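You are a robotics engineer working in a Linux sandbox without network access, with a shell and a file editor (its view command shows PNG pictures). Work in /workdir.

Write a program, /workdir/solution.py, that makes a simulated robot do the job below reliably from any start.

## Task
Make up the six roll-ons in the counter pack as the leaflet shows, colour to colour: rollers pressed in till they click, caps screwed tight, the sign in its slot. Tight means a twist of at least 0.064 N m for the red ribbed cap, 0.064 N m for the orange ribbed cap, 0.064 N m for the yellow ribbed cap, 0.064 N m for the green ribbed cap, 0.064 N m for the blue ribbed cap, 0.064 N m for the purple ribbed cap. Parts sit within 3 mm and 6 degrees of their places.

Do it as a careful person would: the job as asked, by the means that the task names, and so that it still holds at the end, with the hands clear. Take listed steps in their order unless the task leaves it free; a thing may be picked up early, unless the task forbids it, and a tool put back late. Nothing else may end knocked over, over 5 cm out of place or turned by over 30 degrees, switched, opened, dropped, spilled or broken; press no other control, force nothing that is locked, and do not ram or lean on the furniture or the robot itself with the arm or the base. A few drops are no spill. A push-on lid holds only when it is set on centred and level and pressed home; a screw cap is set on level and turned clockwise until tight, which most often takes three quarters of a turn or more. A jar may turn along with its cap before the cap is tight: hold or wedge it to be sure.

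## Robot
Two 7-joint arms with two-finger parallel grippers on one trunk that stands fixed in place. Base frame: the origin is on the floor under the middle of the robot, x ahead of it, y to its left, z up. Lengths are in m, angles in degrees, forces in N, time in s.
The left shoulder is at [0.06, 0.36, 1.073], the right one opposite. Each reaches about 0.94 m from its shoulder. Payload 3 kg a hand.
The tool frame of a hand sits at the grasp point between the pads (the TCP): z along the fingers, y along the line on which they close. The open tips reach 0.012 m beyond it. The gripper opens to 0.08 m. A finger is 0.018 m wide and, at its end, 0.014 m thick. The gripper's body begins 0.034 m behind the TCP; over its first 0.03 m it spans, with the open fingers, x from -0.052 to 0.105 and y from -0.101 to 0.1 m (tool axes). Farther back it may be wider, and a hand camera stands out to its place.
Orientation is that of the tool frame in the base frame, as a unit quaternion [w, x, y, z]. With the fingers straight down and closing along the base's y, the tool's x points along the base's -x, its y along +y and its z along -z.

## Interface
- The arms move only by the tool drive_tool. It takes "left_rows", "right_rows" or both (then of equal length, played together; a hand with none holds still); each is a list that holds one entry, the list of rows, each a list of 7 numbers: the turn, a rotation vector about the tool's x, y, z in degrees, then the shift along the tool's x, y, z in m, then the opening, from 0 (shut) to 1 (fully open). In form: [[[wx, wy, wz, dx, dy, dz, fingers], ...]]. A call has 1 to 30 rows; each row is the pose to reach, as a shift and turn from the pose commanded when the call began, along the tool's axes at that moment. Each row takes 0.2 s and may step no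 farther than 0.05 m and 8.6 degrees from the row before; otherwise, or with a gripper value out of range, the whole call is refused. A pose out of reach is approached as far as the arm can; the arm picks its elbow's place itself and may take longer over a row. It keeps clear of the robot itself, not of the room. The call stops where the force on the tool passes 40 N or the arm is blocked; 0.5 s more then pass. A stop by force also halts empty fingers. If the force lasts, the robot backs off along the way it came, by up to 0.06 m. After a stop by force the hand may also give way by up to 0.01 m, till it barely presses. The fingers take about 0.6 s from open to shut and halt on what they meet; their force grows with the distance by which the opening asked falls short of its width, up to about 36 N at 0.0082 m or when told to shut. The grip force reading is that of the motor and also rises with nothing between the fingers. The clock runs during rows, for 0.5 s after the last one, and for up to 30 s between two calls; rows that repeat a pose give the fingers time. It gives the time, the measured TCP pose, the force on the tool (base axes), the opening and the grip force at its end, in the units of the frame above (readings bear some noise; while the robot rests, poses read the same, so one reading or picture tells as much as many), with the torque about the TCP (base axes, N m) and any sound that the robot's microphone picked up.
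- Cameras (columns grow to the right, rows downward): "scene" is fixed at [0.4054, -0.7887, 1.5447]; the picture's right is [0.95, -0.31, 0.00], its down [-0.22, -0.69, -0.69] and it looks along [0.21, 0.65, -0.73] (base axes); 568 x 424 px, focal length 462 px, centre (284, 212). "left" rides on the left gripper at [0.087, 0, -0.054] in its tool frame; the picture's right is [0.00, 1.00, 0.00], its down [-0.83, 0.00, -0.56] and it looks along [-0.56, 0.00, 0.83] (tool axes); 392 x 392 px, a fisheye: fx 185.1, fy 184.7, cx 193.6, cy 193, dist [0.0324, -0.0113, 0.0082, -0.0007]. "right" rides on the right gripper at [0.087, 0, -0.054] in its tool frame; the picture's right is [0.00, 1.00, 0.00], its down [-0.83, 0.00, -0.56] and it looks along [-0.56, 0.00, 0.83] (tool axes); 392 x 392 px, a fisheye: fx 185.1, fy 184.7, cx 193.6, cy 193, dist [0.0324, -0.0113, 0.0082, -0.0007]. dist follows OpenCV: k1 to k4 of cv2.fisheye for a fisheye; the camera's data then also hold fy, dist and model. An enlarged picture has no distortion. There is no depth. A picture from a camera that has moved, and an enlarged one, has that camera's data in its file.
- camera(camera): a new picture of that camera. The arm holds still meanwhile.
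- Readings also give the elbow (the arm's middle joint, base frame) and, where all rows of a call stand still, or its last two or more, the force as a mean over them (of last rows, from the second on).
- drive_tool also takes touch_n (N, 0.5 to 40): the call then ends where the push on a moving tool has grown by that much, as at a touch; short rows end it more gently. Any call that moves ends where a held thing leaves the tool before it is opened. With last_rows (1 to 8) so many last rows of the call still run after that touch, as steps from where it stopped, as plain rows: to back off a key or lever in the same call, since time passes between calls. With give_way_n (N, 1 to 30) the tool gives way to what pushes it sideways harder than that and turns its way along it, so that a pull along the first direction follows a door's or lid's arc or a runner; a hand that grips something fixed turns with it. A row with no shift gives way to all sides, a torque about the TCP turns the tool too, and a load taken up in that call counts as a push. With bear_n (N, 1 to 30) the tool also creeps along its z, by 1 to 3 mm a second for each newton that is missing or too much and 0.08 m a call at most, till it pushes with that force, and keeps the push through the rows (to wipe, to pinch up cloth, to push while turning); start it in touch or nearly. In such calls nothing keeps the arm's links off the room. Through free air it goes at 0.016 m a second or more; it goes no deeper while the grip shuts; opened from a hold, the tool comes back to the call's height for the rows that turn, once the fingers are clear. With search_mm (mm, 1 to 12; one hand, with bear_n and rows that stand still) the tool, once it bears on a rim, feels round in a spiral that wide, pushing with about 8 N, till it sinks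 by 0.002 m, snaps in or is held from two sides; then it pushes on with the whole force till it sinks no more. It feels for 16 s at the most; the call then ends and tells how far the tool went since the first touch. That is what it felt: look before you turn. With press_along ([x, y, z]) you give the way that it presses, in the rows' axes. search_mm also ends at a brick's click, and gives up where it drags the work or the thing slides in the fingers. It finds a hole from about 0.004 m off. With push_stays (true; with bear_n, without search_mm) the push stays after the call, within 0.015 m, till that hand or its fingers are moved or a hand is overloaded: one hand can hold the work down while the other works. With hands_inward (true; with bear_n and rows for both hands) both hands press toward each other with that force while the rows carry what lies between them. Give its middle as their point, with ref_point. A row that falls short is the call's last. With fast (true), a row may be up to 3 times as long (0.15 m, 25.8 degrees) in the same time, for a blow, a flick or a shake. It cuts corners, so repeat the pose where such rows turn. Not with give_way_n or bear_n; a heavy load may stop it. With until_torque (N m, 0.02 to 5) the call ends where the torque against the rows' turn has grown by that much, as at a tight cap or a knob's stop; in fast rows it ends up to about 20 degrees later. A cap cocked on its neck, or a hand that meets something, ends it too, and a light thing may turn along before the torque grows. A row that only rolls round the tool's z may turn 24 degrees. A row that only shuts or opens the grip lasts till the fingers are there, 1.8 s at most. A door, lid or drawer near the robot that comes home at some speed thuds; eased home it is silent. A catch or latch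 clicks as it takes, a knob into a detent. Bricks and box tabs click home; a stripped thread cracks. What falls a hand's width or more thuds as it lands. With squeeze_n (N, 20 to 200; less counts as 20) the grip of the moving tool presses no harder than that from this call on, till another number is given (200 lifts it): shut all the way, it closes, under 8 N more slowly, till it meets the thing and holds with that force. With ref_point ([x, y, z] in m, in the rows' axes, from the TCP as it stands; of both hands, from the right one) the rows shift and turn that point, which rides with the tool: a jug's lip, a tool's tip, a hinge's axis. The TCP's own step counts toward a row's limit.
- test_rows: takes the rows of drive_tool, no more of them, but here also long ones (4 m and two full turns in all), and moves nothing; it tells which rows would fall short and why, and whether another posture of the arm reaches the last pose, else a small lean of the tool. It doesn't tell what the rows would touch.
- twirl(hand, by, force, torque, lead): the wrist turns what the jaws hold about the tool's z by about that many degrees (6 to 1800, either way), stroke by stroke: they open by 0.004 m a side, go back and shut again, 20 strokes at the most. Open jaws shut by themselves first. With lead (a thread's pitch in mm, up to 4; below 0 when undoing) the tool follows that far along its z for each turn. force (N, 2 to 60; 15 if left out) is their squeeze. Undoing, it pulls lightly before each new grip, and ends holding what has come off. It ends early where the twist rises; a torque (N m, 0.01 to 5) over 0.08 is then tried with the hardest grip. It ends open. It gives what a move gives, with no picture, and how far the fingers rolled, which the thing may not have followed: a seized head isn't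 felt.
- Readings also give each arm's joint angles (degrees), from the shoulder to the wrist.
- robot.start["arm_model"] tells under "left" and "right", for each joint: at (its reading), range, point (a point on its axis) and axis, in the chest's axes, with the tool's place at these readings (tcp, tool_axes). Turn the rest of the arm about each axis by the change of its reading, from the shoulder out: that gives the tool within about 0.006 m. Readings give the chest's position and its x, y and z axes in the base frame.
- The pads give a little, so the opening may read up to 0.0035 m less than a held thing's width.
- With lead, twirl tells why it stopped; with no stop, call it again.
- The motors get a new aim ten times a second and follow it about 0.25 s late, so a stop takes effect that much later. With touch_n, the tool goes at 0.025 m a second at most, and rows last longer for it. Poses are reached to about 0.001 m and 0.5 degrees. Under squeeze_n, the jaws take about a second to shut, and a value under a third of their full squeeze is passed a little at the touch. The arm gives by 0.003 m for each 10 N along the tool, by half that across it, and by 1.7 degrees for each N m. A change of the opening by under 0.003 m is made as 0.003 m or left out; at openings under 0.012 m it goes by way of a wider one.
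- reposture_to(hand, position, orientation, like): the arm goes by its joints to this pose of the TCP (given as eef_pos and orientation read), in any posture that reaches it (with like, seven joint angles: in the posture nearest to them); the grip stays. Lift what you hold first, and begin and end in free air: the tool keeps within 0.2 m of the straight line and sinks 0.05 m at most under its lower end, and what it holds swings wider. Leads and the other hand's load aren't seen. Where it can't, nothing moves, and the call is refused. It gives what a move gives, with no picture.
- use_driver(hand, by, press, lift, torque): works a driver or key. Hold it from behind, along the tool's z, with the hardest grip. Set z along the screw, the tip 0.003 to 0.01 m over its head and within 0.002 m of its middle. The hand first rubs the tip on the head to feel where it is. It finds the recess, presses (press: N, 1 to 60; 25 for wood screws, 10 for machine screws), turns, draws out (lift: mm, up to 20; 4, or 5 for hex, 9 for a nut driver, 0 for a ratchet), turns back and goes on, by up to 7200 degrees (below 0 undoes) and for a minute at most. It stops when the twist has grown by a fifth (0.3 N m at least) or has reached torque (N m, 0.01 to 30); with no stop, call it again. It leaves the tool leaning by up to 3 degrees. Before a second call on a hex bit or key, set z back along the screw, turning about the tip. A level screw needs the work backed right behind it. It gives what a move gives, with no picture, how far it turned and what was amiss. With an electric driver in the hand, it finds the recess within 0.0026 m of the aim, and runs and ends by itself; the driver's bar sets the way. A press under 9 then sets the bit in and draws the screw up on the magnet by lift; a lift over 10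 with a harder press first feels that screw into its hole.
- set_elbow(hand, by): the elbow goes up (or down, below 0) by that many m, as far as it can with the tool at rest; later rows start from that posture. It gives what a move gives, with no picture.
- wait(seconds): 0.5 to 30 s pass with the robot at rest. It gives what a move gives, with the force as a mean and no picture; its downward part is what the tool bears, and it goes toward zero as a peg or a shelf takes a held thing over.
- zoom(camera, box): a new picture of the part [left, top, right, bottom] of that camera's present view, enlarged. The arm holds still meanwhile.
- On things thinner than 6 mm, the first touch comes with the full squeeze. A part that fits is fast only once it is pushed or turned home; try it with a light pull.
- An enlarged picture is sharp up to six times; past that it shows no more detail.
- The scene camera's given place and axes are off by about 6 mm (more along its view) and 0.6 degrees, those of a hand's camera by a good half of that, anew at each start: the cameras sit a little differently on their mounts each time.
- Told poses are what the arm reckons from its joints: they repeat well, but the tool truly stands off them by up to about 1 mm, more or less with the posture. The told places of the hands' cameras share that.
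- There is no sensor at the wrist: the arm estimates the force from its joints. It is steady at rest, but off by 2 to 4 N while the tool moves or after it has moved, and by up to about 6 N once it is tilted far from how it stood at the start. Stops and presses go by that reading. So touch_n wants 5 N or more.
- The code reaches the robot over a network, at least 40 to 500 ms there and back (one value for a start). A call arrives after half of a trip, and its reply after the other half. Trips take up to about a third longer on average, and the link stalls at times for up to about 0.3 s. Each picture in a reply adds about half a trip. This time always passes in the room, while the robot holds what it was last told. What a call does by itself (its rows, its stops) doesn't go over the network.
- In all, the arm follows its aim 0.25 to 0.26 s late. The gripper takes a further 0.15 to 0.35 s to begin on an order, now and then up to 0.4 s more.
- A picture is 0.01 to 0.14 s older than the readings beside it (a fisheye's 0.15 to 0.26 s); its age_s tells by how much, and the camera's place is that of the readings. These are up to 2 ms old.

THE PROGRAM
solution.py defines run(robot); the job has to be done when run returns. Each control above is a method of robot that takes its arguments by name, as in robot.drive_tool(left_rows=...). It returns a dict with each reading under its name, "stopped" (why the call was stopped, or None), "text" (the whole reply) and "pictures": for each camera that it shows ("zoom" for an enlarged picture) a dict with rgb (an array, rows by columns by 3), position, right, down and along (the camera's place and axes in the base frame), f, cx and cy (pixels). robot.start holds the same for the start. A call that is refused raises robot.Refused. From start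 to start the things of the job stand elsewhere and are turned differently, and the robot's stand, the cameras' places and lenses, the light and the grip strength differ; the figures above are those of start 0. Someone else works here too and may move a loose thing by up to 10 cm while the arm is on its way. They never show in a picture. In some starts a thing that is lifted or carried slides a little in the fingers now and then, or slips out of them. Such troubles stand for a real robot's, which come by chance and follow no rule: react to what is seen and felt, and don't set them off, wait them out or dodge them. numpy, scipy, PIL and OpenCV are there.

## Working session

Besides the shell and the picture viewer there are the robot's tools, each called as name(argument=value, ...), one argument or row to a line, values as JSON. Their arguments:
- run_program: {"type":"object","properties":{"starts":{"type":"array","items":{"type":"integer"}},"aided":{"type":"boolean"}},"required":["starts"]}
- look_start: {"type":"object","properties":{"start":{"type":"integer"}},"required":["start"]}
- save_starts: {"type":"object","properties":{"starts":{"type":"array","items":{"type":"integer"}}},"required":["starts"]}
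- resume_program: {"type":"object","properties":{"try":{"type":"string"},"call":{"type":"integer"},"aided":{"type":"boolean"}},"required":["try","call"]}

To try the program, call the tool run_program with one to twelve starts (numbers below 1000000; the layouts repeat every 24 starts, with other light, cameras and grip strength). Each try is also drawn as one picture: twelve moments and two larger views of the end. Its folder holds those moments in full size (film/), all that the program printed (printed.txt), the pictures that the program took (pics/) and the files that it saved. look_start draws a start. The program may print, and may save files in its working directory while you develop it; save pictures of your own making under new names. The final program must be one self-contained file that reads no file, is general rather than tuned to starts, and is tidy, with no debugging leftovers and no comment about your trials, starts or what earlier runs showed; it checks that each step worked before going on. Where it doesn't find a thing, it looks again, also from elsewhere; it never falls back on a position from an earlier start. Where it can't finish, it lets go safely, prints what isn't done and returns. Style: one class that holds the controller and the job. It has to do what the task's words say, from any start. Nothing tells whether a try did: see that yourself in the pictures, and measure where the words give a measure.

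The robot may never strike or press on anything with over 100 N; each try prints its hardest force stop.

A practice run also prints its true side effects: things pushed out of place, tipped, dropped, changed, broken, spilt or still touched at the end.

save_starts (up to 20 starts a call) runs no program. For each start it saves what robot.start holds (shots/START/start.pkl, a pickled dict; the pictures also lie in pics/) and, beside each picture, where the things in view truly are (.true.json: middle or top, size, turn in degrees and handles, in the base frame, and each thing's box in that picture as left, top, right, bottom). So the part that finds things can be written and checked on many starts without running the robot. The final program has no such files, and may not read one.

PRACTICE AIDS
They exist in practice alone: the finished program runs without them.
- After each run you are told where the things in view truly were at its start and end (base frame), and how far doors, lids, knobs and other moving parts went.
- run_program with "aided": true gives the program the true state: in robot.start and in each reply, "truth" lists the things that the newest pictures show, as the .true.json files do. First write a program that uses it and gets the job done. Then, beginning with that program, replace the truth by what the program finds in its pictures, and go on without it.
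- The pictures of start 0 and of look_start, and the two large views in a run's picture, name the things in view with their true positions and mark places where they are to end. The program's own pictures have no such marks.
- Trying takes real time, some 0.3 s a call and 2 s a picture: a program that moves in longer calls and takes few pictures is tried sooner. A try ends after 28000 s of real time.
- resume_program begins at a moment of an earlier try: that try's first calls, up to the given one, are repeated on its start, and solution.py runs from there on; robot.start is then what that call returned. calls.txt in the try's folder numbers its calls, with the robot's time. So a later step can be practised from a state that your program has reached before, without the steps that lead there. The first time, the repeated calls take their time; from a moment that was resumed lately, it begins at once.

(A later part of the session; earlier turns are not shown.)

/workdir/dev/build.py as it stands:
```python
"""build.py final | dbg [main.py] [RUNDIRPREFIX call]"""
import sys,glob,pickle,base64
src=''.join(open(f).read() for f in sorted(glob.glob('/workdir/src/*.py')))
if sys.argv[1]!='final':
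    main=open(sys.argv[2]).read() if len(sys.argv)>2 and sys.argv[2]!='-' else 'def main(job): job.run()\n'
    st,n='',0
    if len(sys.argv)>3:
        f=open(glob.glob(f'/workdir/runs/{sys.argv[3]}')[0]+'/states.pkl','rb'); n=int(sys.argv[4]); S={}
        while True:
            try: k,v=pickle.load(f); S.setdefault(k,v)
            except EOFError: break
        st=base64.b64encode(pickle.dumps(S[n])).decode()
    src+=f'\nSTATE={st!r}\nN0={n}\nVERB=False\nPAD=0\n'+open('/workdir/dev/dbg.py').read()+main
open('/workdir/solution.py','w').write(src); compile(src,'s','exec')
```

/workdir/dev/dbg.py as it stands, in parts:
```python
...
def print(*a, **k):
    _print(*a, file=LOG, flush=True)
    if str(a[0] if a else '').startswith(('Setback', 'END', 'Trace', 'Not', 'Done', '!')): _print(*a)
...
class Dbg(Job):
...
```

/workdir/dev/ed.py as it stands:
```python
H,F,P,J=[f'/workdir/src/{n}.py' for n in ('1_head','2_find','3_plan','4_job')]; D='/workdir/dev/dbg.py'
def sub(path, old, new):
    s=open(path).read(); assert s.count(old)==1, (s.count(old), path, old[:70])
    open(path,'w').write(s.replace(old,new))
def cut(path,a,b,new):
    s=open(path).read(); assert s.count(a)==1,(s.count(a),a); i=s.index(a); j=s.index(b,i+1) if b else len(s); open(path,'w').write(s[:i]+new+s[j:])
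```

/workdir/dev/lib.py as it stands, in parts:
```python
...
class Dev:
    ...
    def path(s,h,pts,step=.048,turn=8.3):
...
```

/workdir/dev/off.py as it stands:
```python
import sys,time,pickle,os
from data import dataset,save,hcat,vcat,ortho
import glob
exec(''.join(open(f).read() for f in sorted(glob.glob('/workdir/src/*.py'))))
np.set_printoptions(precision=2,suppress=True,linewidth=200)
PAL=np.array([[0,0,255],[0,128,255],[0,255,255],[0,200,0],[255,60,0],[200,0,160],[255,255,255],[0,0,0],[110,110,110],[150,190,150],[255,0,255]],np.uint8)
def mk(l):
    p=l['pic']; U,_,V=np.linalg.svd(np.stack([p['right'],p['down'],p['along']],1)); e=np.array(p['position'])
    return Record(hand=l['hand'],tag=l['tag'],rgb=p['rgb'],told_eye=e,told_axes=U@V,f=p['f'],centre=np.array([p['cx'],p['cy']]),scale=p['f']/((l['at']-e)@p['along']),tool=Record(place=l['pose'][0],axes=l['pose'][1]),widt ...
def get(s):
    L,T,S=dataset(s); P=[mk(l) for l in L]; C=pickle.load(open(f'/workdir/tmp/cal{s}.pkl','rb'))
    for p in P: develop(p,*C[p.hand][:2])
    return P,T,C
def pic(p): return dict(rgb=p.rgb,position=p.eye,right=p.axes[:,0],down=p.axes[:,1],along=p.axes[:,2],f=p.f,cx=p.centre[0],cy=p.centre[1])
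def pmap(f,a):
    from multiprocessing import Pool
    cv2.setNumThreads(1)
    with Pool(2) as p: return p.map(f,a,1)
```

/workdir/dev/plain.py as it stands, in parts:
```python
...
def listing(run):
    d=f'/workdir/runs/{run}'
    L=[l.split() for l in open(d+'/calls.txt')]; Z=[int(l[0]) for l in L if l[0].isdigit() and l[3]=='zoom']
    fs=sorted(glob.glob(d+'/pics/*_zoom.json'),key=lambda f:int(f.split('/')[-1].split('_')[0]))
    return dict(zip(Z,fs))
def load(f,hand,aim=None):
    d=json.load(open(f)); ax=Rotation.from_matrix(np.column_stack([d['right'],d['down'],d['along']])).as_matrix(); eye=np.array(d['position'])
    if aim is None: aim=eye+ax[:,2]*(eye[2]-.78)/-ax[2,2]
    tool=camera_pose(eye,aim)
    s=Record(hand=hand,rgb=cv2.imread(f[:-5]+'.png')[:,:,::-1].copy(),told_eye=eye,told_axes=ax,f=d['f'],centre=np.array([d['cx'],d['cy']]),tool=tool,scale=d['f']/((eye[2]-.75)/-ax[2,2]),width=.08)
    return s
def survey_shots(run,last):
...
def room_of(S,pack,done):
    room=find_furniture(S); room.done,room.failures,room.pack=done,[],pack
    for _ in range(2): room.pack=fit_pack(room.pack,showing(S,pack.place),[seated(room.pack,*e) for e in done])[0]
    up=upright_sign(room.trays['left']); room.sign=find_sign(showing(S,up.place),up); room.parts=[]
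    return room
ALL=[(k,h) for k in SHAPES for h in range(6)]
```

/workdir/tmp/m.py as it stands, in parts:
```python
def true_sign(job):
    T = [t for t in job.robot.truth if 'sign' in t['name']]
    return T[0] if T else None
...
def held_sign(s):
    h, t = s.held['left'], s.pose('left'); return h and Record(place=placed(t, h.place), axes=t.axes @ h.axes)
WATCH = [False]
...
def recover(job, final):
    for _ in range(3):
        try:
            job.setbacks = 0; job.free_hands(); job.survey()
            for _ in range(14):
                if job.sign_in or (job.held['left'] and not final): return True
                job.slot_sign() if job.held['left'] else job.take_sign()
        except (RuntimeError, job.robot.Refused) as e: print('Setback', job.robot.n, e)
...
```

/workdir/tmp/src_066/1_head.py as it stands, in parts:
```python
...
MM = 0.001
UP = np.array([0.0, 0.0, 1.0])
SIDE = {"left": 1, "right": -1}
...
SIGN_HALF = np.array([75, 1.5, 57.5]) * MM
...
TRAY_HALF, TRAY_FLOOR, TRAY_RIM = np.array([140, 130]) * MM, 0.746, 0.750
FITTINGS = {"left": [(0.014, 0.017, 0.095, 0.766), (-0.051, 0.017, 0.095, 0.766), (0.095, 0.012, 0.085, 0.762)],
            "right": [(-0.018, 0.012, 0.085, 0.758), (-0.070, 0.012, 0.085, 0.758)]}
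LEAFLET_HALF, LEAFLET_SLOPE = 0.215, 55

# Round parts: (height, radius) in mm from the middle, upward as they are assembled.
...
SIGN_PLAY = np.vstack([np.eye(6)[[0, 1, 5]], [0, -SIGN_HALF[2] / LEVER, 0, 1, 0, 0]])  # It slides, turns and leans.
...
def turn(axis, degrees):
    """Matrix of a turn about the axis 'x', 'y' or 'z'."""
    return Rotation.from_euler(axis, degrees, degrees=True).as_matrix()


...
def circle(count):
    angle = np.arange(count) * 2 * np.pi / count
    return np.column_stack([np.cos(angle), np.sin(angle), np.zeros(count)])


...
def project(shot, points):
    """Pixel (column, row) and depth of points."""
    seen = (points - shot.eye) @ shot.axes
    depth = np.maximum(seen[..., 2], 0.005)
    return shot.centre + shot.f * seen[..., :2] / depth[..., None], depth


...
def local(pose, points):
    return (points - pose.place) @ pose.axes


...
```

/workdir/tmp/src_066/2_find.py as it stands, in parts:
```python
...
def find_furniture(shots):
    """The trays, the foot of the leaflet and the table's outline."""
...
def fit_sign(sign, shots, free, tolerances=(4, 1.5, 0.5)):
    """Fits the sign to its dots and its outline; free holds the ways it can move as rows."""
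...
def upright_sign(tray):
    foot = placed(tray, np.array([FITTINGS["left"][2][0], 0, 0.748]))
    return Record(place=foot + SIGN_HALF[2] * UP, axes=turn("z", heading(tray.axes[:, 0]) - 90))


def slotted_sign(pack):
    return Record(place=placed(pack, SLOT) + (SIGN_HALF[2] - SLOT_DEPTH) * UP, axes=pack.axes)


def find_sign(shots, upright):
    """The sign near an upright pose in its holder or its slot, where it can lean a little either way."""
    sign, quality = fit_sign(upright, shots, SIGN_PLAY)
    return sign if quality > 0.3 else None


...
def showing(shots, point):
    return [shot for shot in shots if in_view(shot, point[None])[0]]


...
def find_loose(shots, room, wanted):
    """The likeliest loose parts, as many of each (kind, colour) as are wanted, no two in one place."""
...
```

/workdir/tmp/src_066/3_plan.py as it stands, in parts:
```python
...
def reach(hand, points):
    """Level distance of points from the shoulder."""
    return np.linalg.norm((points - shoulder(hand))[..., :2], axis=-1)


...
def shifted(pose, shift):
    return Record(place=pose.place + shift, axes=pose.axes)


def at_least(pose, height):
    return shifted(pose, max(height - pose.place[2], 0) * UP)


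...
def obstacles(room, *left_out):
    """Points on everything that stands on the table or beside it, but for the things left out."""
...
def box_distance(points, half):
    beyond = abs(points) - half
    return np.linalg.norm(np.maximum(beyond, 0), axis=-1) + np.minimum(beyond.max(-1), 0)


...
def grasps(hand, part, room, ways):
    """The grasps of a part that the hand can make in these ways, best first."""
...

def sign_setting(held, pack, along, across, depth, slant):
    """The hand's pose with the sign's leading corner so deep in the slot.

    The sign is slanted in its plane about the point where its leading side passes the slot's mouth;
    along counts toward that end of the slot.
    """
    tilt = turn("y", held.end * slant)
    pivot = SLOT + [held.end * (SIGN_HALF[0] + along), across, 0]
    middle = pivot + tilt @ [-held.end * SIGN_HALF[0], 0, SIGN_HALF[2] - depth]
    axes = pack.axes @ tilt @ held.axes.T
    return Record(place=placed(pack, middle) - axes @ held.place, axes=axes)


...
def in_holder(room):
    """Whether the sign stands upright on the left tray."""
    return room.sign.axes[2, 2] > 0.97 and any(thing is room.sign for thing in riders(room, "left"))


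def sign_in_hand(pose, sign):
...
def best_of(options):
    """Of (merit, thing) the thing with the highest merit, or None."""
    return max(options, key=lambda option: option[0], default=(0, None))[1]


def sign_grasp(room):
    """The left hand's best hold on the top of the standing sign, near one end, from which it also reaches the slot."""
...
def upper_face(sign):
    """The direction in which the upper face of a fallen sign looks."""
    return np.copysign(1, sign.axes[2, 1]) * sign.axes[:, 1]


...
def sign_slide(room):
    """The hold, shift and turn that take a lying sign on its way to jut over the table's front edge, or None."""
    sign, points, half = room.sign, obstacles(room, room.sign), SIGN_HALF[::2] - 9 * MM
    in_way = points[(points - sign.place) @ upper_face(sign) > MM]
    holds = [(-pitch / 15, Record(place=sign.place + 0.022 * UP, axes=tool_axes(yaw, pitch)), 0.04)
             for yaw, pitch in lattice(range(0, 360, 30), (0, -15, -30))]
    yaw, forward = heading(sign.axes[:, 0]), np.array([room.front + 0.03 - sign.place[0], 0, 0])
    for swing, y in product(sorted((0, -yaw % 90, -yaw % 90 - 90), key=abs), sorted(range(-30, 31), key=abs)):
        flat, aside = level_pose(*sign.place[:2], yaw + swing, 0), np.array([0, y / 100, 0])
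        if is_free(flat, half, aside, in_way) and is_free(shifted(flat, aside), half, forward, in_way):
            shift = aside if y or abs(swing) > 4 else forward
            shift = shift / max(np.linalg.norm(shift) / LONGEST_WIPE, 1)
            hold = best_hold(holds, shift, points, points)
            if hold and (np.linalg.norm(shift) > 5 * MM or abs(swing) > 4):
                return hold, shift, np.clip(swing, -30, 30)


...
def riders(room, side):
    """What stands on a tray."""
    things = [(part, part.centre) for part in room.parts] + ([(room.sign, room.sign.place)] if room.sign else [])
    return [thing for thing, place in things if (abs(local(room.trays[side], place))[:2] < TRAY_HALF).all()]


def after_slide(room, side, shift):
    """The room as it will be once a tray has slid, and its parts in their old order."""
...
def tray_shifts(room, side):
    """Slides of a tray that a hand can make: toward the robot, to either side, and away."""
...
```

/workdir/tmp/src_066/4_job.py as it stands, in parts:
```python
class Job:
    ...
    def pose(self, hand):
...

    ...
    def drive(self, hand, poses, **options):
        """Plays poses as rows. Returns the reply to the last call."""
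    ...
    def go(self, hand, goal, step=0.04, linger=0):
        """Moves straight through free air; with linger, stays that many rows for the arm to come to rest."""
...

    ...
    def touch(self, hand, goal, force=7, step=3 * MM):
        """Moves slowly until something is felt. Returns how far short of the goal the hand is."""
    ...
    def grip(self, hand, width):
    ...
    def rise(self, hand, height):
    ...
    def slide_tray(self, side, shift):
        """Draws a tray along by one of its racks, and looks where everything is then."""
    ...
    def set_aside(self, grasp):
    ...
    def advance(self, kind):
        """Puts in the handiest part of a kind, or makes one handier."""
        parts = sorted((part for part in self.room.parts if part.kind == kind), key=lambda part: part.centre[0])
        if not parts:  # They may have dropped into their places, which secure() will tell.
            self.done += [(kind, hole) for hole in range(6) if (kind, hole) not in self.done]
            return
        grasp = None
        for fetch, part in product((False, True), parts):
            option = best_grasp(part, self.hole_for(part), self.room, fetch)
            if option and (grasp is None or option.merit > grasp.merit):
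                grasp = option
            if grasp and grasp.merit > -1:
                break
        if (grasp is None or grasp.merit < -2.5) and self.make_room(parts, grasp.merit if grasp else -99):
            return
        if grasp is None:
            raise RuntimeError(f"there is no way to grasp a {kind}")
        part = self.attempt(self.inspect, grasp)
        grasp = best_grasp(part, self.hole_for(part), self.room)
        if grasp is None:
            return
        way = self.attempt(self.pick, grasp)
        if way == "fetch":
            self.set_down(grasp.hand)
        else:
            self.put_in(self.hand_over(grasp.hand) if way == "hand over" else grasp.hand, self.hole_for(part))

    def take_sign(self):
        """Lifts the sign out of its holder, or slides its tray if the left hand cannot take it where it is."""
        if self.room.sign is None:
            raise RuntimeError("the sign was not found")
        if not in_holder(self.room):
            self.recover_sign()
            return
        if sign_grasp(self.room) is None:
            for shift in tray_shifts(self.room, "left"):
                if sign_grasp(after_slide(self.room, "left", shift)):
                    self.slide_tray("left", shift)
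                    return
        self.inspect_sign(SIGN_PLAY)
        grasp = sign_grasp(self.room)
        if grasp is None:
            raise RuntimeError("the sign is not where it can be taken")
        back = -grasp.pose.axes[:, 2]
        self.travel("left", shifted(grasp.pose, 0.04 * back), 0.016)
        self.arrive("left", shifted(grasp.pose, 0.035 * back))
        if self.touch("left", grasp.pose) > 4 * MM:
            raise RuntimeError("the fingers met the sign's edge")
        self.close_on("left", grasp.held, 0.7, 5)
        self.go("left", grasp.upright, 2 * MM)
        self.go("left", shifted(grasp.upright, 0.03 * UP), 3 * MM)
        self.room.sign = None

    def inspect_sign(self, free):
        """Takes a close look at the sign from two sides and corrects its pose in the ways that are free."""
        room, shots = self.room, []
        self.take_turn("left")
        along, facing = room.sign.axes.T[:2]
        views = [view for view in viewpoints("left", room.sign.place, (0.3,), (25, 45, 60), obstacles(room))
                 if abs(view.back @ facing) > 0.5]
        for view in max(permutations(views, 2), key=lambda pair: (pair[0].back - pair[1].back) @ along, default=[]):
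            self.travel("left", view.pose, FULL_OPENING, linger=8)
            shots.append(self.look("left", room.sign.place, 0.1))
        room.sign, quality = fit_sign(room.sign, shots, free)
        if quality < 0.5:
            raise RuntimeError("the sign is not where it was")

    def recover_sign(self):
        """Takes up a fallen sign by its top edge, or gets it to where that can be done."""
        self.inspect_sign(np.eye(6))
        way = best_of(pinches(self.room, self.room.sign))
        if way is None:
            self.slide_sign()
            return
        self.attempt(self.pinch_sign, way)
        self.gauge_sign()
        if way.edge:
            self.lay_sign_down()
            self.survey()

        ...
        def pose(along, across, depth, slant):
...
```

View /workdir/tmp/a.png

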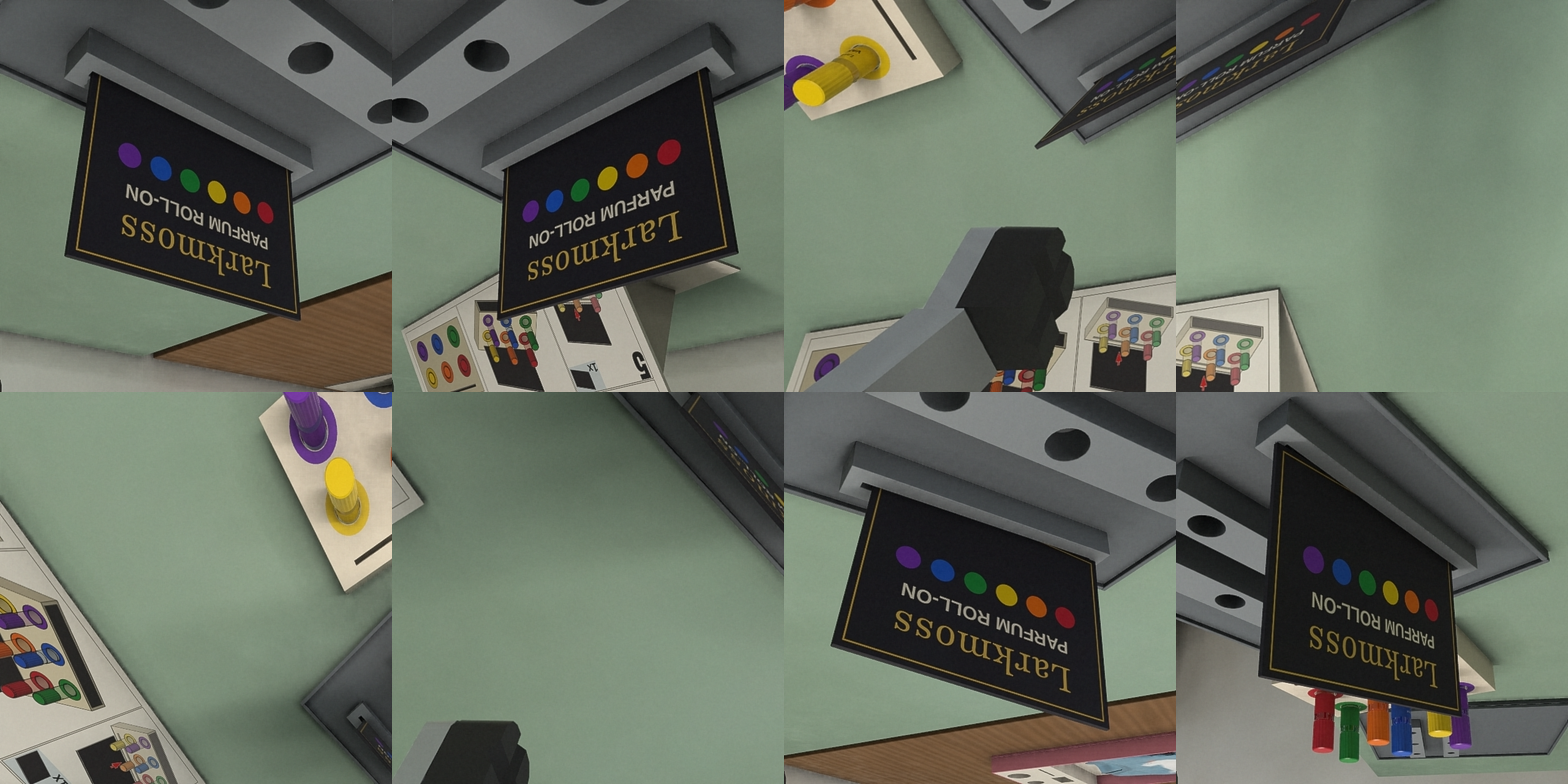

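```bash
cd /workdir; export OMP_NUM_THREADS=1 OPENBLAS_NUM_THREADS=1; cat > /tmp/t2.py <<'E'
exec(open('/workdir/dev/plain.py').read())
Z=listing('066_start135'); ids=[n for n in Z if 489<n<1640]; ims=[]
for n in ids:
    s=load(Z[n],'right'); pts=np.array([[.912,-.164,.75],[.973,-.163,.75]]); uv,dep=project(s,pts)
    if ((uv>-40)&(uv<432)).all(1).any():
        a=s.rgb[:,:,::-1].copy()
        for u in uv: cv2.circle(a,tuple(map(int,u)),4,(255,0,255),-1)
        cv2.putText(a,str(n),(2,20),0,.7,(0,255,255),2); ims.append(cv2.resize(a,(260,260))); print(n,s.told_eye)
ims=ims[-18:]
while len(ims)%6: ims.append(ims[0]*0)
cv2.imwrite('/workdir/tmp/a.png',np.vstack([np.hstack(ims[i:i+6]) for i in range(0,len(ims),6)]))
print(' '.join(f"{l.split()[0]}:{float(l.split()[1]):.0f}{l.split()[3][0]}" for l in open('/workdir/runs/066_start135/calls.txt') if l.split()[0].isdigit() and 1600<int(l.split()[0])<1634))
E
python3 /tmp/t2.py
```

```text
Traceback (most recent call last):
  File "/tmp/t2.py", line 4, in <module>
    s=load(Z[n],'right'); pts=np.array([[.912,-.164,.75],[.973,-.163,.75]]); uv,dep=project(s,pts)
                                                                                    ~~~~~~~^^^^^^^
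  File "<string>", line 168, in project
AttributeError: 'types.SimpleNamespace' object has no attribute 'eye'
```

View /workdir/tmp/a.png

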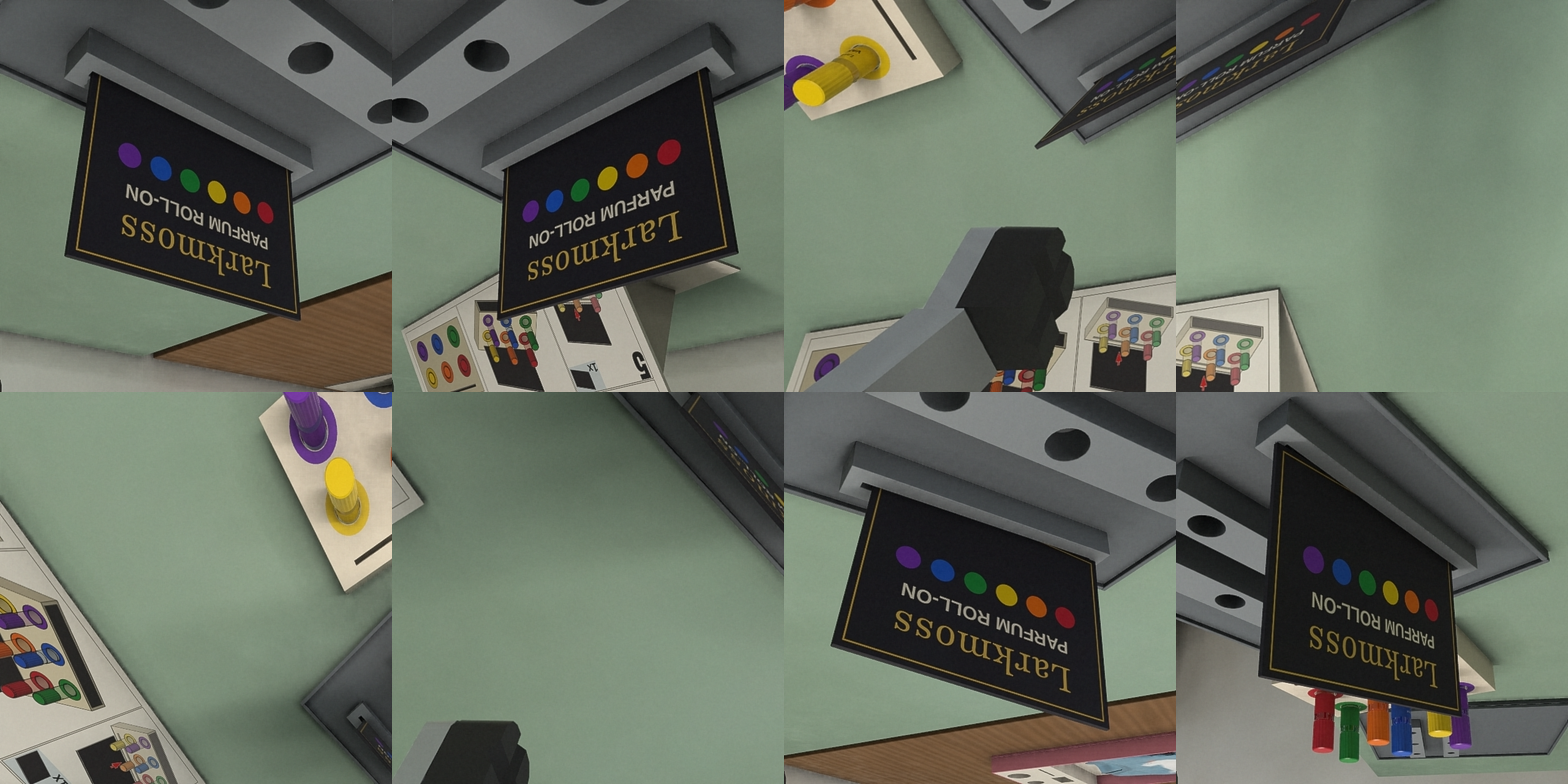

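```bash
cd /workdir; export OMP_NUM_THREADS=1 OPENBLAS_NUM_THREADS=1; sed -i "s/s=load(Z\[n\],'right'); /s=load(Z[n],'right'); s.eye,s.axes=s.told_eye,s.told_axes; /" /tmp/t2.py; python3 /tmp/t2.py
```

```text
507 [0.55 0.09 0.94]
518 [0.55 0.09 0.94]
552 [0.66 0.05 0.94]
659 [0.52 0.03 0.94]
669 [0.53 0.03 0.94]
733 [0.59 0.04 0.94]
743 [0.59 0.04 0.94]
806 [0.65 0.04 0.94]
816 [0.65 0.04 0.94]
861 [0.52 0.08 0.94]
871 [0.52 0.08 0.94]
937 [0.58 0.08 0.94]
947 [0.58 0.08 0.94]
1015 [0.65 0.09 0.94]
1025 [0.65 0.09 0.94]
1071 [0.65 0.04 0.94]
1082 [0.65 0.04 0.94]
1178 [0.58 0.08 0.94]
1189 [0.58 0.08 0.94]
1253 [ 0.69 -0.33  0.93]
1359 [ 0.71 -0.21  1.02]
1361 [ 0.77 -0.01  0.93]
1375 [ 0.71 -0.2   0.82]
1379 [ 0.71 -0.2   0.82]
1383 [ 0.71 -0.2   0.82]
1387 [ 0.63 -0.26  0.93]
1419 [0.53 0.03 0.94]
1430 [0.52 0.03 0.94]
1495 [ 0.75 -0.11  0.92]
1497 [ 0.81 -0.35  0.96]
1499 [ 0.76 -0.16  0.92]
1501 [ 0.81 -0.41  0.96]
1517 [ 0.7  -0.22  0.81]
1554 [0.67 0.03 0.94]
1565 [0.67 0.03 0.94]
1631 [0.55 0.34 1.16]
1601:3367d 1602:3367z 1603:3368d 1604:3370d 1605:3372d 1606:3374d 1607:3376d 1608:3376d 1609:3379d 1610:3380d 1611:3386d 1612:3388d 1613:3390d 1614:3392d 1615:3394d 1616:3395d 1617:3402d 1618:3404d 1619:3405d 1620:3408d 1621:3408z 1622:3410d 1623:3411d 1624:3412d 1625:3415d 1626:3416d 1627:3421d 1628:3423d 1629:3426d 1630:3426z 1631:3426z 1632:3427z 1633:3427z
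```

View /workdir/tmp/a.png

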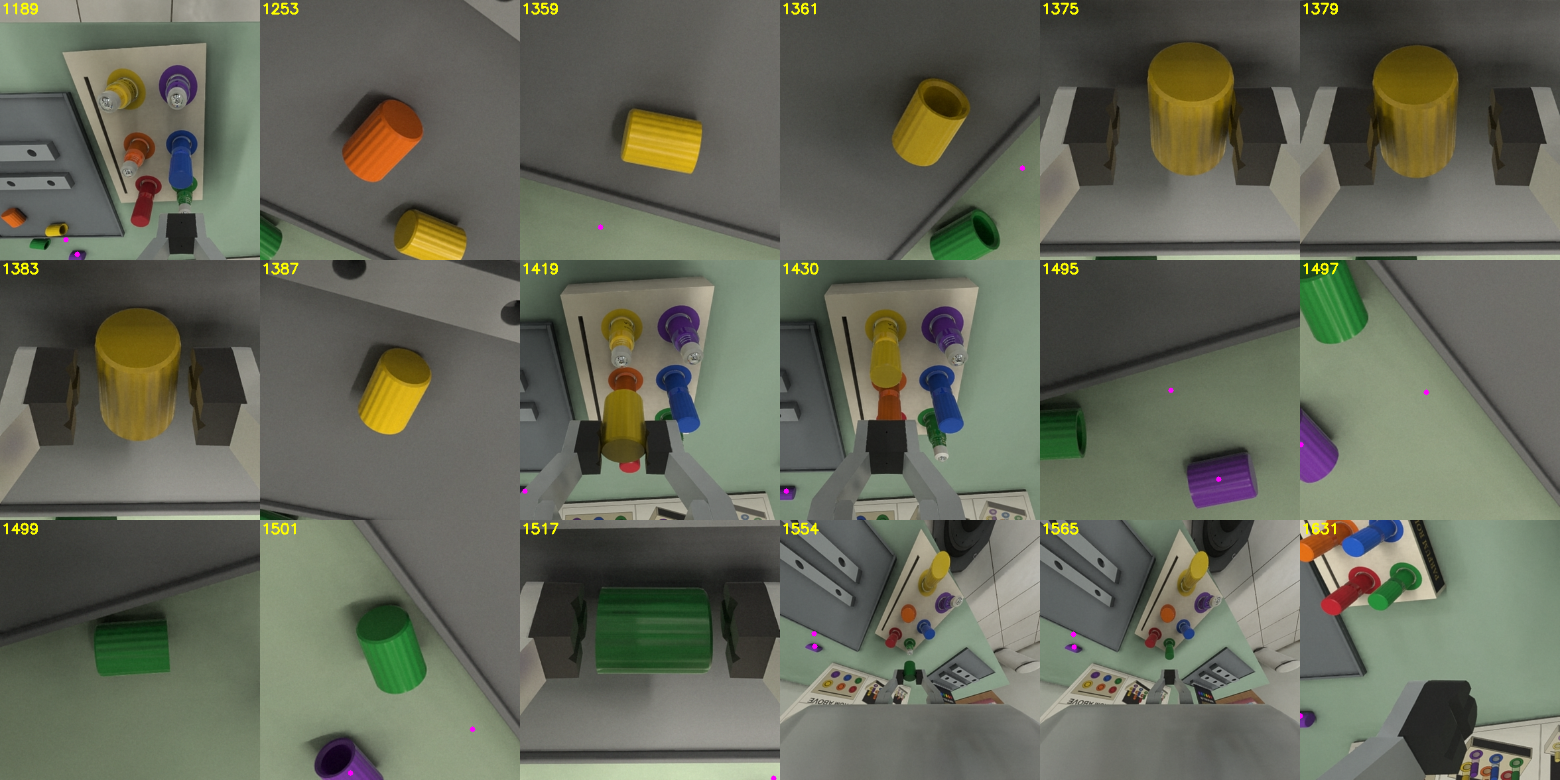

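```bash
cd /workdir; export OMP_NUM_THREADS=1 OPENBLAS_NUM_THREADS=1; cat > /tmp/t2.py <<'E'
exec(open('/workdir/dev/plain.py').read())
Z=listing('066_start135'); ids=[n for n in Z if 430<n<1190]; ims=[]
for n in ids:
    s=load(Z[n],'right'); s.eye,s.axes=s.told_eye,s.told_axes; pts=np.array([[.912,-.164,.75],[.973,-.163,.75]]); uv,dep=project(s,pts)
    if ((uv>-5)&(uv<397)).all(1).any() and n>480:
        a=s.rgb[:,:,::-1].copy(); c=uv.mean(0); k=2.5*30/max(np.linalg.norm(uv[0]-uv[1]),25)
        M=np.array([[k,0,100-k*c[0]],[0,k,100-k*c[1]]]); a=cv2.warpAffine(a,M,(200,200),flags=cv2.INTER_CUBIC)
        for u,col in zip(uv,((0,255,255),(255,0,255))): cv2.circle(a,tuple(map(int,100+k*(u-c))),2,col,-1)
        cv2.putText(a,str(n),(2,20),0,.7,(0,255,255),2); ims.append(a)
while len(ims)%7: ims.append(ims[0]*0)
cv2.imwrite('/workdir/tmp/a.png',np.vstack([np.hstack(ims[i:i+7]) for i in range(0,len(ims),7)]))
print([(n,np.round(json.load(open(Z[n]))['position'],2).tolist()) for n in ids if n>489 and json.load(open(Z[n]))['position'][1]<-.0 ])
E
python3 /tmp/t2.py
```

```text
[(631, [0.82, -0.31, 0.92]), (633, [0.91, -0.14, 0.96]), (638, [0.89, -0.16, 0.84]), (682, [0.61, -0.08, 0.96]), (684, [0.71, -0.24, 0.92]), (689, [0.72, -0.16, 0.84]), (702, [0.68, -0.2, 0.96]), (704, [0.71, -0.01, 0.92]), (710, [0.77, -0.06, 0.84]), (756, [0.87, -0.31, 0.96]), (758, [0.73, -0.44, 0.92]), (763, [0.74, -0.37, 0.84]), (776, [0.61, -0.36, 0.95]), (778, [0.7, -0.19, 0.92]), (784, [0.72, -0.26, 0.84]), (829, [0.53, -0.29, 0.96]), (831, [0.62, -0.12, 0.92]), (836, [0.62, -0.2, 0.84]), (884, [0.58, -0.36, 0.95]), (886, [0.43, -0.24, 0.92]), (891, [0.7, -0.25, 0.81]), (904, [0.57, -0.36, 0.96]), (906, [0.66, -0.19, 0.92]), (912, [0.58, -0.36, 0.84]), (960, [0.56, -0.25, 0.96]), (962, [0.52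, -0.06, 0.92]), (964, [0.62, -0.31, 0.93]), (966, [0.76, -0.18, 0.96]), (971, [0.62, -0.12, 0.89]), (980, [0.56, -0.39, 0.81]), (984, [0.56, -0.25, 0.96]), (986, [0.53, -0.06, 0.92]), (991, [0.58, -0.11, 0.84]), (1038, [0.53, -0.36, 0.96]), (1040, [0.62, -0.19, 0.92]), (1046, [0.61, -0.27, 0.84]), (1064, [0.78, -0.18, 0.82]), (1146, [0.85, -0.44, 0.96]), (1148, [0.66, -0.44, 0.92]), (1154, [0.73, -0.4, 0.84]), (1171, [0.68, -0.34, 0.8])]
```

View /workdir/tmp/a.png

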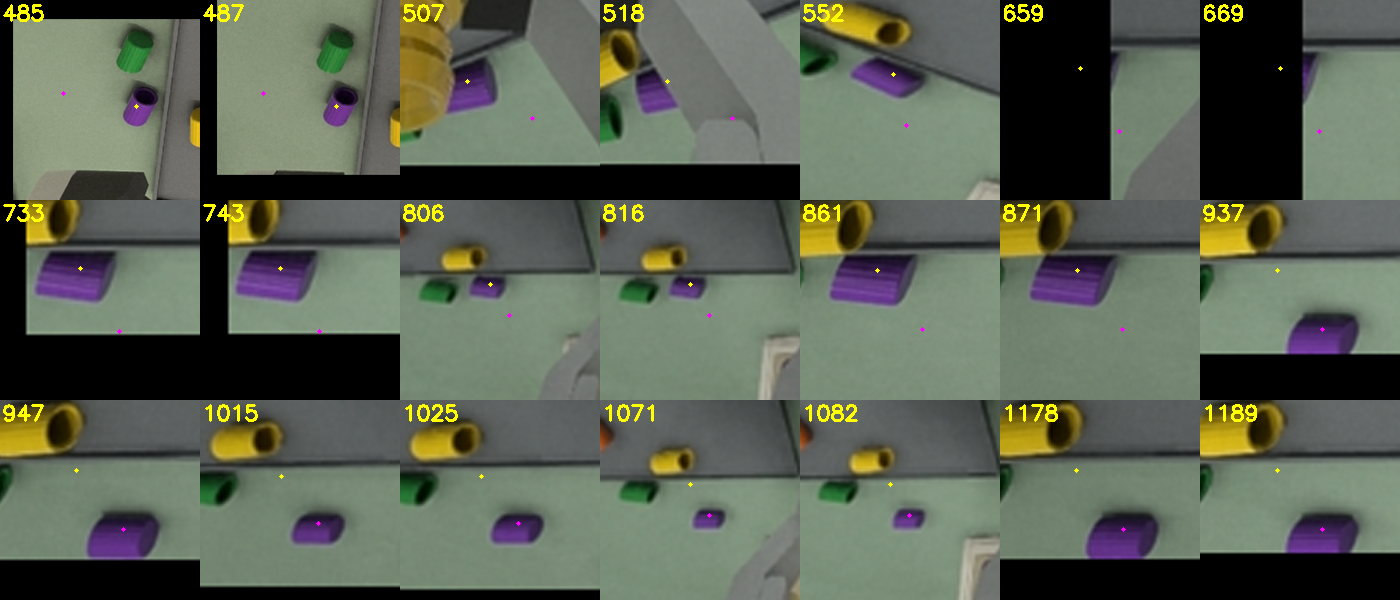

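```bash
cd /workdir; export OMP_NUM_THREADS=1 OPENBLAS_NUM_THREADS=1; cat > /tmp/t2.py <<'E'
exec(open('/workdir/dev/plain.py').read())
for e in (63,489,1688):
    S,pack,cal=survey_shots('066_start135',e); t=find_furniture(S).trays['right']; print(e,t.place*1e3,t.yaw,flush=True)
Z=listing('066_start135')
ims=[cv2.resize(cv2.imread(Z[n][:-5]+'.png'),(300,300)) for n in (884,886,891,904,906,912)]
cv2.imwrite('/workdir/tmp/a.png',np.hstack(ims[:5]))
print(' '.join(f"{l.split()[0]}:{float(l.split()[1]):.1f}{l.split()[3][0]}" for l in open('/workdir/runs/066_start135/calls.txt') if l.split()[0].isdigit() and 884<int(l.split()[0])<925))
E
cat > /tmp/t3.py <<'E'
exec(open('/workdir/dev/plain.py').read())
def one(a):
    run,last,slot=a
    S,pack,cal=survey_shots(run,last); room=room_of(S,pack,ALL if slot else [])
    up=slotted_sign(room.pack) if slot else upright_sign(room.trays['left']); near=showing(S,up.place)
    s,q=fit_sign(up,near,SIGN_PLAY); f,b=fit_sign(s,near,np.eye(6))
    print(run,last,'q %.2f free %.2f dz %.1f tilt %.1f'%(q,b,(f.place[2]-up.place[2])*1e3,np.degrees(f.axes[2,0])),flush=True)
for a in [('066_start130',1654,0),('066_start130',63,0),('066_start135',9999,0)]+[(f'066_start{s}',9999,1) for s in (124,127,128,129,132,133,134)]: one(a)
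E
python3 /tmp/t2.py > /tmp/o2 & python3 /tmp/t3.py; wait; cat /tmp/o2
```

```text
066_start130 1654 q 0.31 free 0.58 dz 4.5 tilt -6.0
066_start130 63 q 0.48 free 0.49 dz -5.8 tilt -0.4
066_start135 9999 q 0.43 free 0.91 dz 5.9 tilt 0.5
066_start124 9999 q 0.27 free 0.38 dz 7.5 tilt 1.5
066_start127 9999 q 0.21 free 0.30 dz 2.5 tilt 0.2
066_start128 9999 q 0.36 free 0.40 dz 0.5 tilt -2.1
066_start129 9999 q 0.56 free 0.63 dz -2.0 tilt 0.4
066_start132 9999 q 0.30 free 0.34 dz 5.3 tilt -0.1
066_start133 9999 q 0.29 free 0.39 dz -4.9 tilt -0.4
066_start134 9999 q 0.49 free 0.54 dz 1.9 tilt 0.1
63 [ 752.67 -175.33    0.  ] -8.881784197001252e-16
489 [ 752.67 -173.33    0.  ] -8.881784197001252e-16
1688 [ 760.   -170.67    0.  ] 0.9999999999999989
885:1799.0d 886:1799.1z 887:1808.2d 888:1810.3d 889:1812.3d 890:1814.3d 891:1814.5z 892:1817.2d 893:1818.5d 894:1819.5d 895:1821.0d 896:1826.8d 897:1828.6d 898:1830.2d 899:1831.5d 900:1832.9d 901:1833.9d 902:1835.2d 903:1838.7d 904:1838.8z 905:1843.6d 906:1843.7z 907:1848.2d 908:1849.0d 909:1851.0d 910:1853.1d 911:1855.1d 912:1855.2z 913:1858.2d 914:1859.4d 915:1860.4d 916:1861.3d 917:1865.6d 918:1869.4d 919:1870.3d 920:1873.0d 921:1875.0d 922:1877.0d 923:1879.5d 924:1881.5d
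```

View /workdir/tmp/a.png

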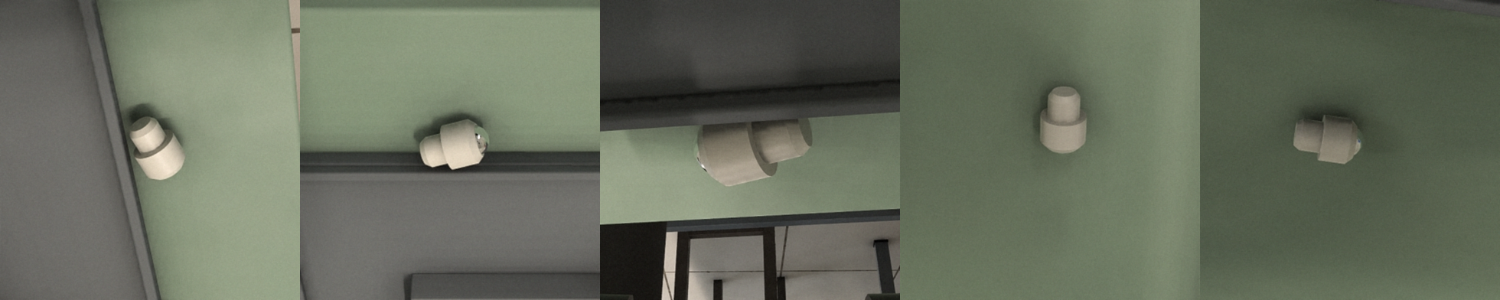

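```bash
cd /workdir; export OMP_NUM_THREADS=1 OPENBLAS_NUM_THREADS=1; python3 - <<'E'
import sys; sys.path.insert(0,'/workdir/dev')
from ed import *
sub(F,'''    """The sign near an upright pose in its holder or its slot, where it can lean a little either way."""
    sign, quality = fit_sign(upright, shots, SIGN_PLAY)
    return sign if quality > 0.3 else None
''','''    """The sign near an upright pose in its holder or its slot, where it can lean a little either way, or None."""
    sign, quality = fit_sign(upright, shots, SIGN_PLAY)
    free, better = fit_sign(sign, shots, np.eye(6))
    return sign if quality > 0.3 and not (is_cocked(free) and better > quality + 0.1) else None


def is_cocked(sign):
    """Whether one end of the sign is higher than the other."""
    return abs(sign.axes[2, 0]) > 0.06
''')
sub(P,'''    """Whether the sign stands upright on the left tray."""
    return room.sign.axes[2, 2] > 0.97 and any(thing is room.sign for thing in riders(room, "left"))
''','''    """Whether the sign stands upright on the left tray."""
    sign = room.sign
    return sign.axes[2, 2] > 0.97 and not is_cocked(sign) and any(thing is sign for thing in riders(room, "left"))
''')
sub(P,'''    sign, points, half = room.sign, obstacles(room, room.sign), SIGN_HALF[::2] - 9 * MM
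''','''    sign, points, half = room.sign, obstacles(room, room.sign), SIGN_HALF[::2] - 9 * MM
    if upper_face(sign)[2] < 0.8:
        return None
''')
sub(P,'''def sign_setting(held,''','''def precaution(room):
    """The grasp that fetches a far part from beside a tray, where a nudge could roll it out of reach, or None."""
    options = []
    for part, tray, hand in product(room.parts, room.trays.values(), SIDE):
        beside = 0 < box_distance(local(tray, part.centre)[:2], TRAY_HALF) < 0.03
        if beside and min(reach(side, part.centre) for side in SIDE) > 0.82:
            options += [(grasp.merit, grasp) for grasp in grasps(hand, part, room, ["fetch"])[:1] if grasp.merit > -4]
    return best_of(options)


def sign_setting(held,''')
cut(J,'''        if not in_holder(self.room):
            self.recover_sign()''','''        grasp = sign_grasp(self.room)
        if grasp is None:
            raise RuntimeError("the sign is not where it can''','''        if in_holder(self.room) and sign_grasp(self.room) is None:
            for shift in tray_shifts(self.room, "left"):
                if sign_grasp(after_slide(self.room, "left", shift)):
                    self.slide_tray("left", shift)
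                    return
        self.inspect_sign()
        if not in_holder(self.room):
            self.recover_sign()
            return
''')
sub(J,'''        self.go("left", shifted(grasp.upright, 0.03 * UP), 3 * MM)
        self.room.sign = None

    def inspect_sign(self, free):
        """Takes a close look at the sign from two sides and corrects its pose in the ways that are free."""
''','''        self.go("left", shifted(grasp.upright, 0.06 * UP), 3 * MM)
        self.room.sign = None
        self.square_sign(grasp.upright)

    def square_sign(self, upright):
        """Sets the sign's foot on the holder's top, beside the slit: that levels it if it has swung in the fingers."""
        resting = shifted(upright, self.room.trays["left"].axes @ [-7 * MM, 0, HOLDER_DEPTH])
        self.go("left", at_least(resting, self.aim["left"].place[2]), 4 * MM)
        self.touch("left", shifted(resting, -2 * MM * UP), 15)
        self.drive("left", [self.aim["left"]] * 3)
        self.go("left", shifted(resting, 0.02 * UP), 5 * MM)

    def inspect_sign(self):
        """Takes a close look at the sign from two sides and corrects its pose."""
''')
sub(J,'''        room.sign, quality = fit_sign(room.sign, shots, free)
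        if quality < 0.5:
            raise RuntimeError("the sign is not where it was")
''','''        for free in [SIGN_PLAY] * in_holder(room) + [np.eye(6)]:
            room.sign, quality = fit_sign(room.sign, shots, free)
            if quality > 0.5:
                return
        raise RuntimeError("the sign is not where it was")
''')
sub(J,'''        self.inspect_sign(np.eye(6))
''','')
sub(J,'''        parts = sorted((part for part in self.room.parts if part.kind == kind), key=lambda part: part.centre[0])
''','''        grasp = precaution(self.room)
        if grasp:
            self.set_aside(grasp)
            return
        parts = sorted((part for part in self.room.parts if part.kind == kind), key=lambda part: part.centre[0])
''')
sub(J,'''            return
        grasp = None
        for fetch, part in product''','''            return
        for fetch, part in product''')
sub(H,'''LEAFLET_HALF, LEAFLET_SLOPE = 0.215, 55
''','''HOLDER_DEPTH = 0.014  # The last fitting on the left is the sign's holder.
LEAFLET_HALF, LEAFLET_SLOPE = 0.215, 55
''')
sub(F,'''FITTINGS["left"][2][0], 0, 0.748]''','''FITTINGS["left"][2][0], 0, FITTINGS["left"][2][3] - HOLDER_DEPTH]''')
E
grep -n "def take_sign" -A62 src/4_job.py; grep -n "def advance(self" -A32 src/4_job.py; grep -n "inspect_sign\|def set_aside" -A3 dev/dbg.py
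```

```text
689:    def take_sign(self):
690-        """Lifts the sign out of its holder, or slides its tray if the left hand cannot take it where it is."""
691-        if self.room.sign is None:
692-            raise RuntimeError("the sign was not found")
693-        if in_holder(self.room) and sign_grasp(self.room) is None:
694-            for shift in tray_shifts(self.room, "left"):
695-                if sign_grasp(after_slide(self.room, "left", shift)):
696-                    self.slide_tray("left", shift)
697-                    return
698-        self.inspect_sign()
699-        if not in_holder(self.room):
700-            self.recover_sign()
701-            return
702-        grasp = sign_grasp(self.room)
703-        if grasp is None:
704-            raise RuntimeError("the sign is not where it can be taken")
705-        back = -grasp.pose.axes[:, 2]
706-        self.travel("left", shifted(grasp.pose, 0.04 * back), 0.016)
707-        self.arrive("left", shifted(grasp.pose, 0.035 * back))
708-        if self.touch("left", grasp.pose) > 4 * MM:
709-            raise RuntimeError("the fingers met the sign's edge")
710-        self.close_on("left", grasp.held, 0.7, 5)
711-        self.go("left", grasp.upright, 2 * MM)
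712-        self.go("left", shifted(grasp.upright, 0.06 * UP), 3 * MM)
713-        self.room.sign = None
714-        self.square_sign(grasp.upright)
715-
716-    def square_sign(self, upright):
717-        """Sets the sign's foot on the holder's top, beside the slit: that levels it if it has swung in the fingers."""
718-        resting = shifted(upright, self.room.trays["left"].axes @ [-7 * MM, 0, HOLDER_DEPTH])
719-        self.go("left", at_least(resting, self.aim["left"].place[2]), 4 * MM)
720-        self.touch("left", shifted(resting, -2 * MM * UP), 15)
721-        self.drive("left", [self.aim["left"]] * 3)
722-        self.go("left", shifted(resting, 0.02 * UP), 5 * MM)
723-
724-    def inspect_sign(self):
725-        """Takes a close look at the sign from two sides and corrects its pose."""
726-        room, shots = self.room, []
727-        self.take_turn("left")
728-        along, facing = room.sign.axes.T[:2]
729-        views = [view for view in viewpoints("left", room.sign.place, (0.3,), (25, 45, 60), obstacles(room))
730-                 if abs(view.back @ facing) > 0.5]
731-        for view in max(permutations(views, 2), key=lambda pair: (pair[0].back - pair[1].back) @ along, default=[]):
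732-            self.travel("left", view.pose, FULL_OPENING, linger=8)
733-            shots.append(self.look("left", room.sign.place, 0.1))
734-        for free in [SIGN_PLAY] * in_holder(room) + [np.eye(6)]:
735-            room.sign, quality = fit_sign(room.sign, shots, free)
736-            if quality > 0.5:
737-                return
738-        raise RuntimeError("the sign is not where it was")
739-
740-    def recover_sign(self):
741-        """Takes up a fallen sign by its top edge, or gets it to where that can be done."""
742-        way = best_of(pinches(self.room, self.room.sign))
743-        if way is None:
744-            self.slide_sign()
745-            return
746-        self.attempt(self.pinch_sign, way)
747-        self.gauge_sign()
748-        if way.edge:
749-            self.lay_sign_down()
750-            self.survey()
751-
659:    def advance(self, kind):
660-        """Puts in the handiest part of a kind, or makes one handier."""
661-        grasp = precaution(self.room)
662-        if grasp:
663-            self.set_aside(grasp)
664-            return
665-        parts = sorted((part for part in self.room.parts if part.kind == kind), key=lambda part: part.centre[0])
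666-        if not parts:  # They may have dropped into their places, which secure() will tell.
667-            self.done += [(kind, hole) for hole in range(6) if (kind, hole) not in self.done]
668-            return
669-        for fetch, part in product((False, True), parts):
670-            option = best_grasp(part, self.hole_for(part), self.room, fetch)
671-            if option and (grasp is None or option.merit > grasp.merit):
672-                grasp = option
673-            if grasp and grasp.merit > -1:
674-                break
675-        if (grasp is None or grasp.merit < -2.5) and self.make_room(parts, grasp.merit if grasp else -99):
676-            return
677-        if grasp is None:
678-            raise RuntimeError(f"there is no way to grasp a {kind}")
679-        part = self.attempt(self.inspect, grasp)
680-        grasp = best_grasp(part, self.hole_for(part), self.room)
681-        if grasp is None:
682-            return
683-        way = self.attempt(self.pick, grasp)
684-        if way == "fetch":
685-            self.set_down(grasp.hand)
686-        else:
687-            self.put_in(self.hand_over(grasp.hand) if way == "hand over" else grasp.hand, self.hole_for(part))
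688-
689-    def take_sign(self):
690-        """Lifts the sign out of its holder, or slides its tray if the left hand cannot take it where it is."""
691-        if self.room.sign is None:
```

```bash
cd /workdir; export OMP_NUM_THREADS=1 OPENBLAS_NUM_THREADS=1; python3 - <<'E'
import sys; sys.path.insert(0,'/workdir/dev')
from ed import *
sub(P,'''    sign, points, half = room.sign, obstacles(room, room.sign), SIGN_HALF[::2] - 9 * MM
    if upper_face(sign)[2] < 0.8:
        return None
''','''    if upper_face(room.sign)[2] < 0.8:
        return None
    sign, points, half = room.sign, obstacles(room, room.sign), SIGN_HALF[::2] - 9 * MM
''')
E
cat > tmp/m_tail.py <<'E'
LOUD=1
def show(job,tag):
    job.robot.camera(camera='scene'); t=true_sign(job); h=held_sign(job)
    print('!',tag,'F',np.round(job.readings['left_force'],1),'err',t and (np.array(t['centre'])-h.place)*1e3,'tilt',t and t['tilt'])
PIV=[0]
inner=Dbg.square_sign
def square(s,upright):
    if PIV[0]:
        top=s.aim['left']; s.go('left',upright,4*MM,linger=3); held=s.held['left']; s.held['left']=None; s.grip('left',.012)
        a=upright.axes@held.axes; tilt=a@turn('y',PIV[0]*held.end)@a.T
        s.go('left',Record(place=upright.place,axes=tilt@upright.axes),linger=4); s.grip('left',0); s.held['left']=held
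        s.go('left',Record(place=top.place,axes=tilt@top.axes),3*MM); s.go('left',top,linger=3)
    show(s,'lifted'); drive=s.drive
    def spy(hand,poses,**o):
        r=drive(hand,poses,**o)
        if len(poses)==3 and poses[0] is poses[2]: print('! resting z',s.pose('left').place[2]*1e3-upright.place[2]*1e3,'F',np.round(s.readings['left_force'],1))
        return r
    s.drive=spy; inner(s,upright); del s.drive; s.drive('left',[s.aim['left']]*4); show(s,'squared'); s.up=upright
Dbg.square_sign=square
def put_back(job,along):
    held=job.held['left']; x=(job.up.axes@held.axes)[:,0]*held.end*along
    job.go('left',shifted(job.up,x+.03*UP),linger=4); job.touch('left',shifted(job.up,x+(.012 if along else .001)*UP),6)
    job.held['left']=None; job.grip('left',.014); job.drive('left',[job.aim['left']]*4); job.rise('left',.95)
def main(job):
    WATCH[0]=True
    while not job.held['left']: job.take_sign()
    for piv in (14,):
        put_back(job,0); job.room.sign=upright_sign(job.room.trays['left']); PIV[0]=piv
        while not job.held['left']: job.take_sign()
    PIV[0]=0; put_back(job,.009); print('! COCKED'); print('!',recover(job,True),job.sign_in)
E
cat dev/m_sign.py dev/m_sign2.py tmp/m_tail.py > tmp/m.py; python3 dev/build.py dbg tmp/m.py 053_start48 470
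cat > /tmp/t2.py <<'E'
exec(open('/workdir/dev/plain.py').read())
S,pack,cal=survey_shots('066_start135',203); room=room_of(S,pack,[]); room.parts=find_loose(S,room,[(k,None if k=='plug' else h) for k,h in ALL])
for i in range(3):
    t=time.time(); g=precaution(room); print(g and (g.hand,g.part.kind,g.part.colour,g.part.centre,g.merit),time.time()-t)
    if g: room.parts=[p for p in room.parts if p is not g.part]
E
python3 /tmp/t2.py
```

```text
('right', 'cap', 3, array([ 0.92, -0.22,  0.75]), np.float64(-3.556710514343961)) 0.3564615249633789
None 0.1697385311126709
None 0.18653130531311035
```

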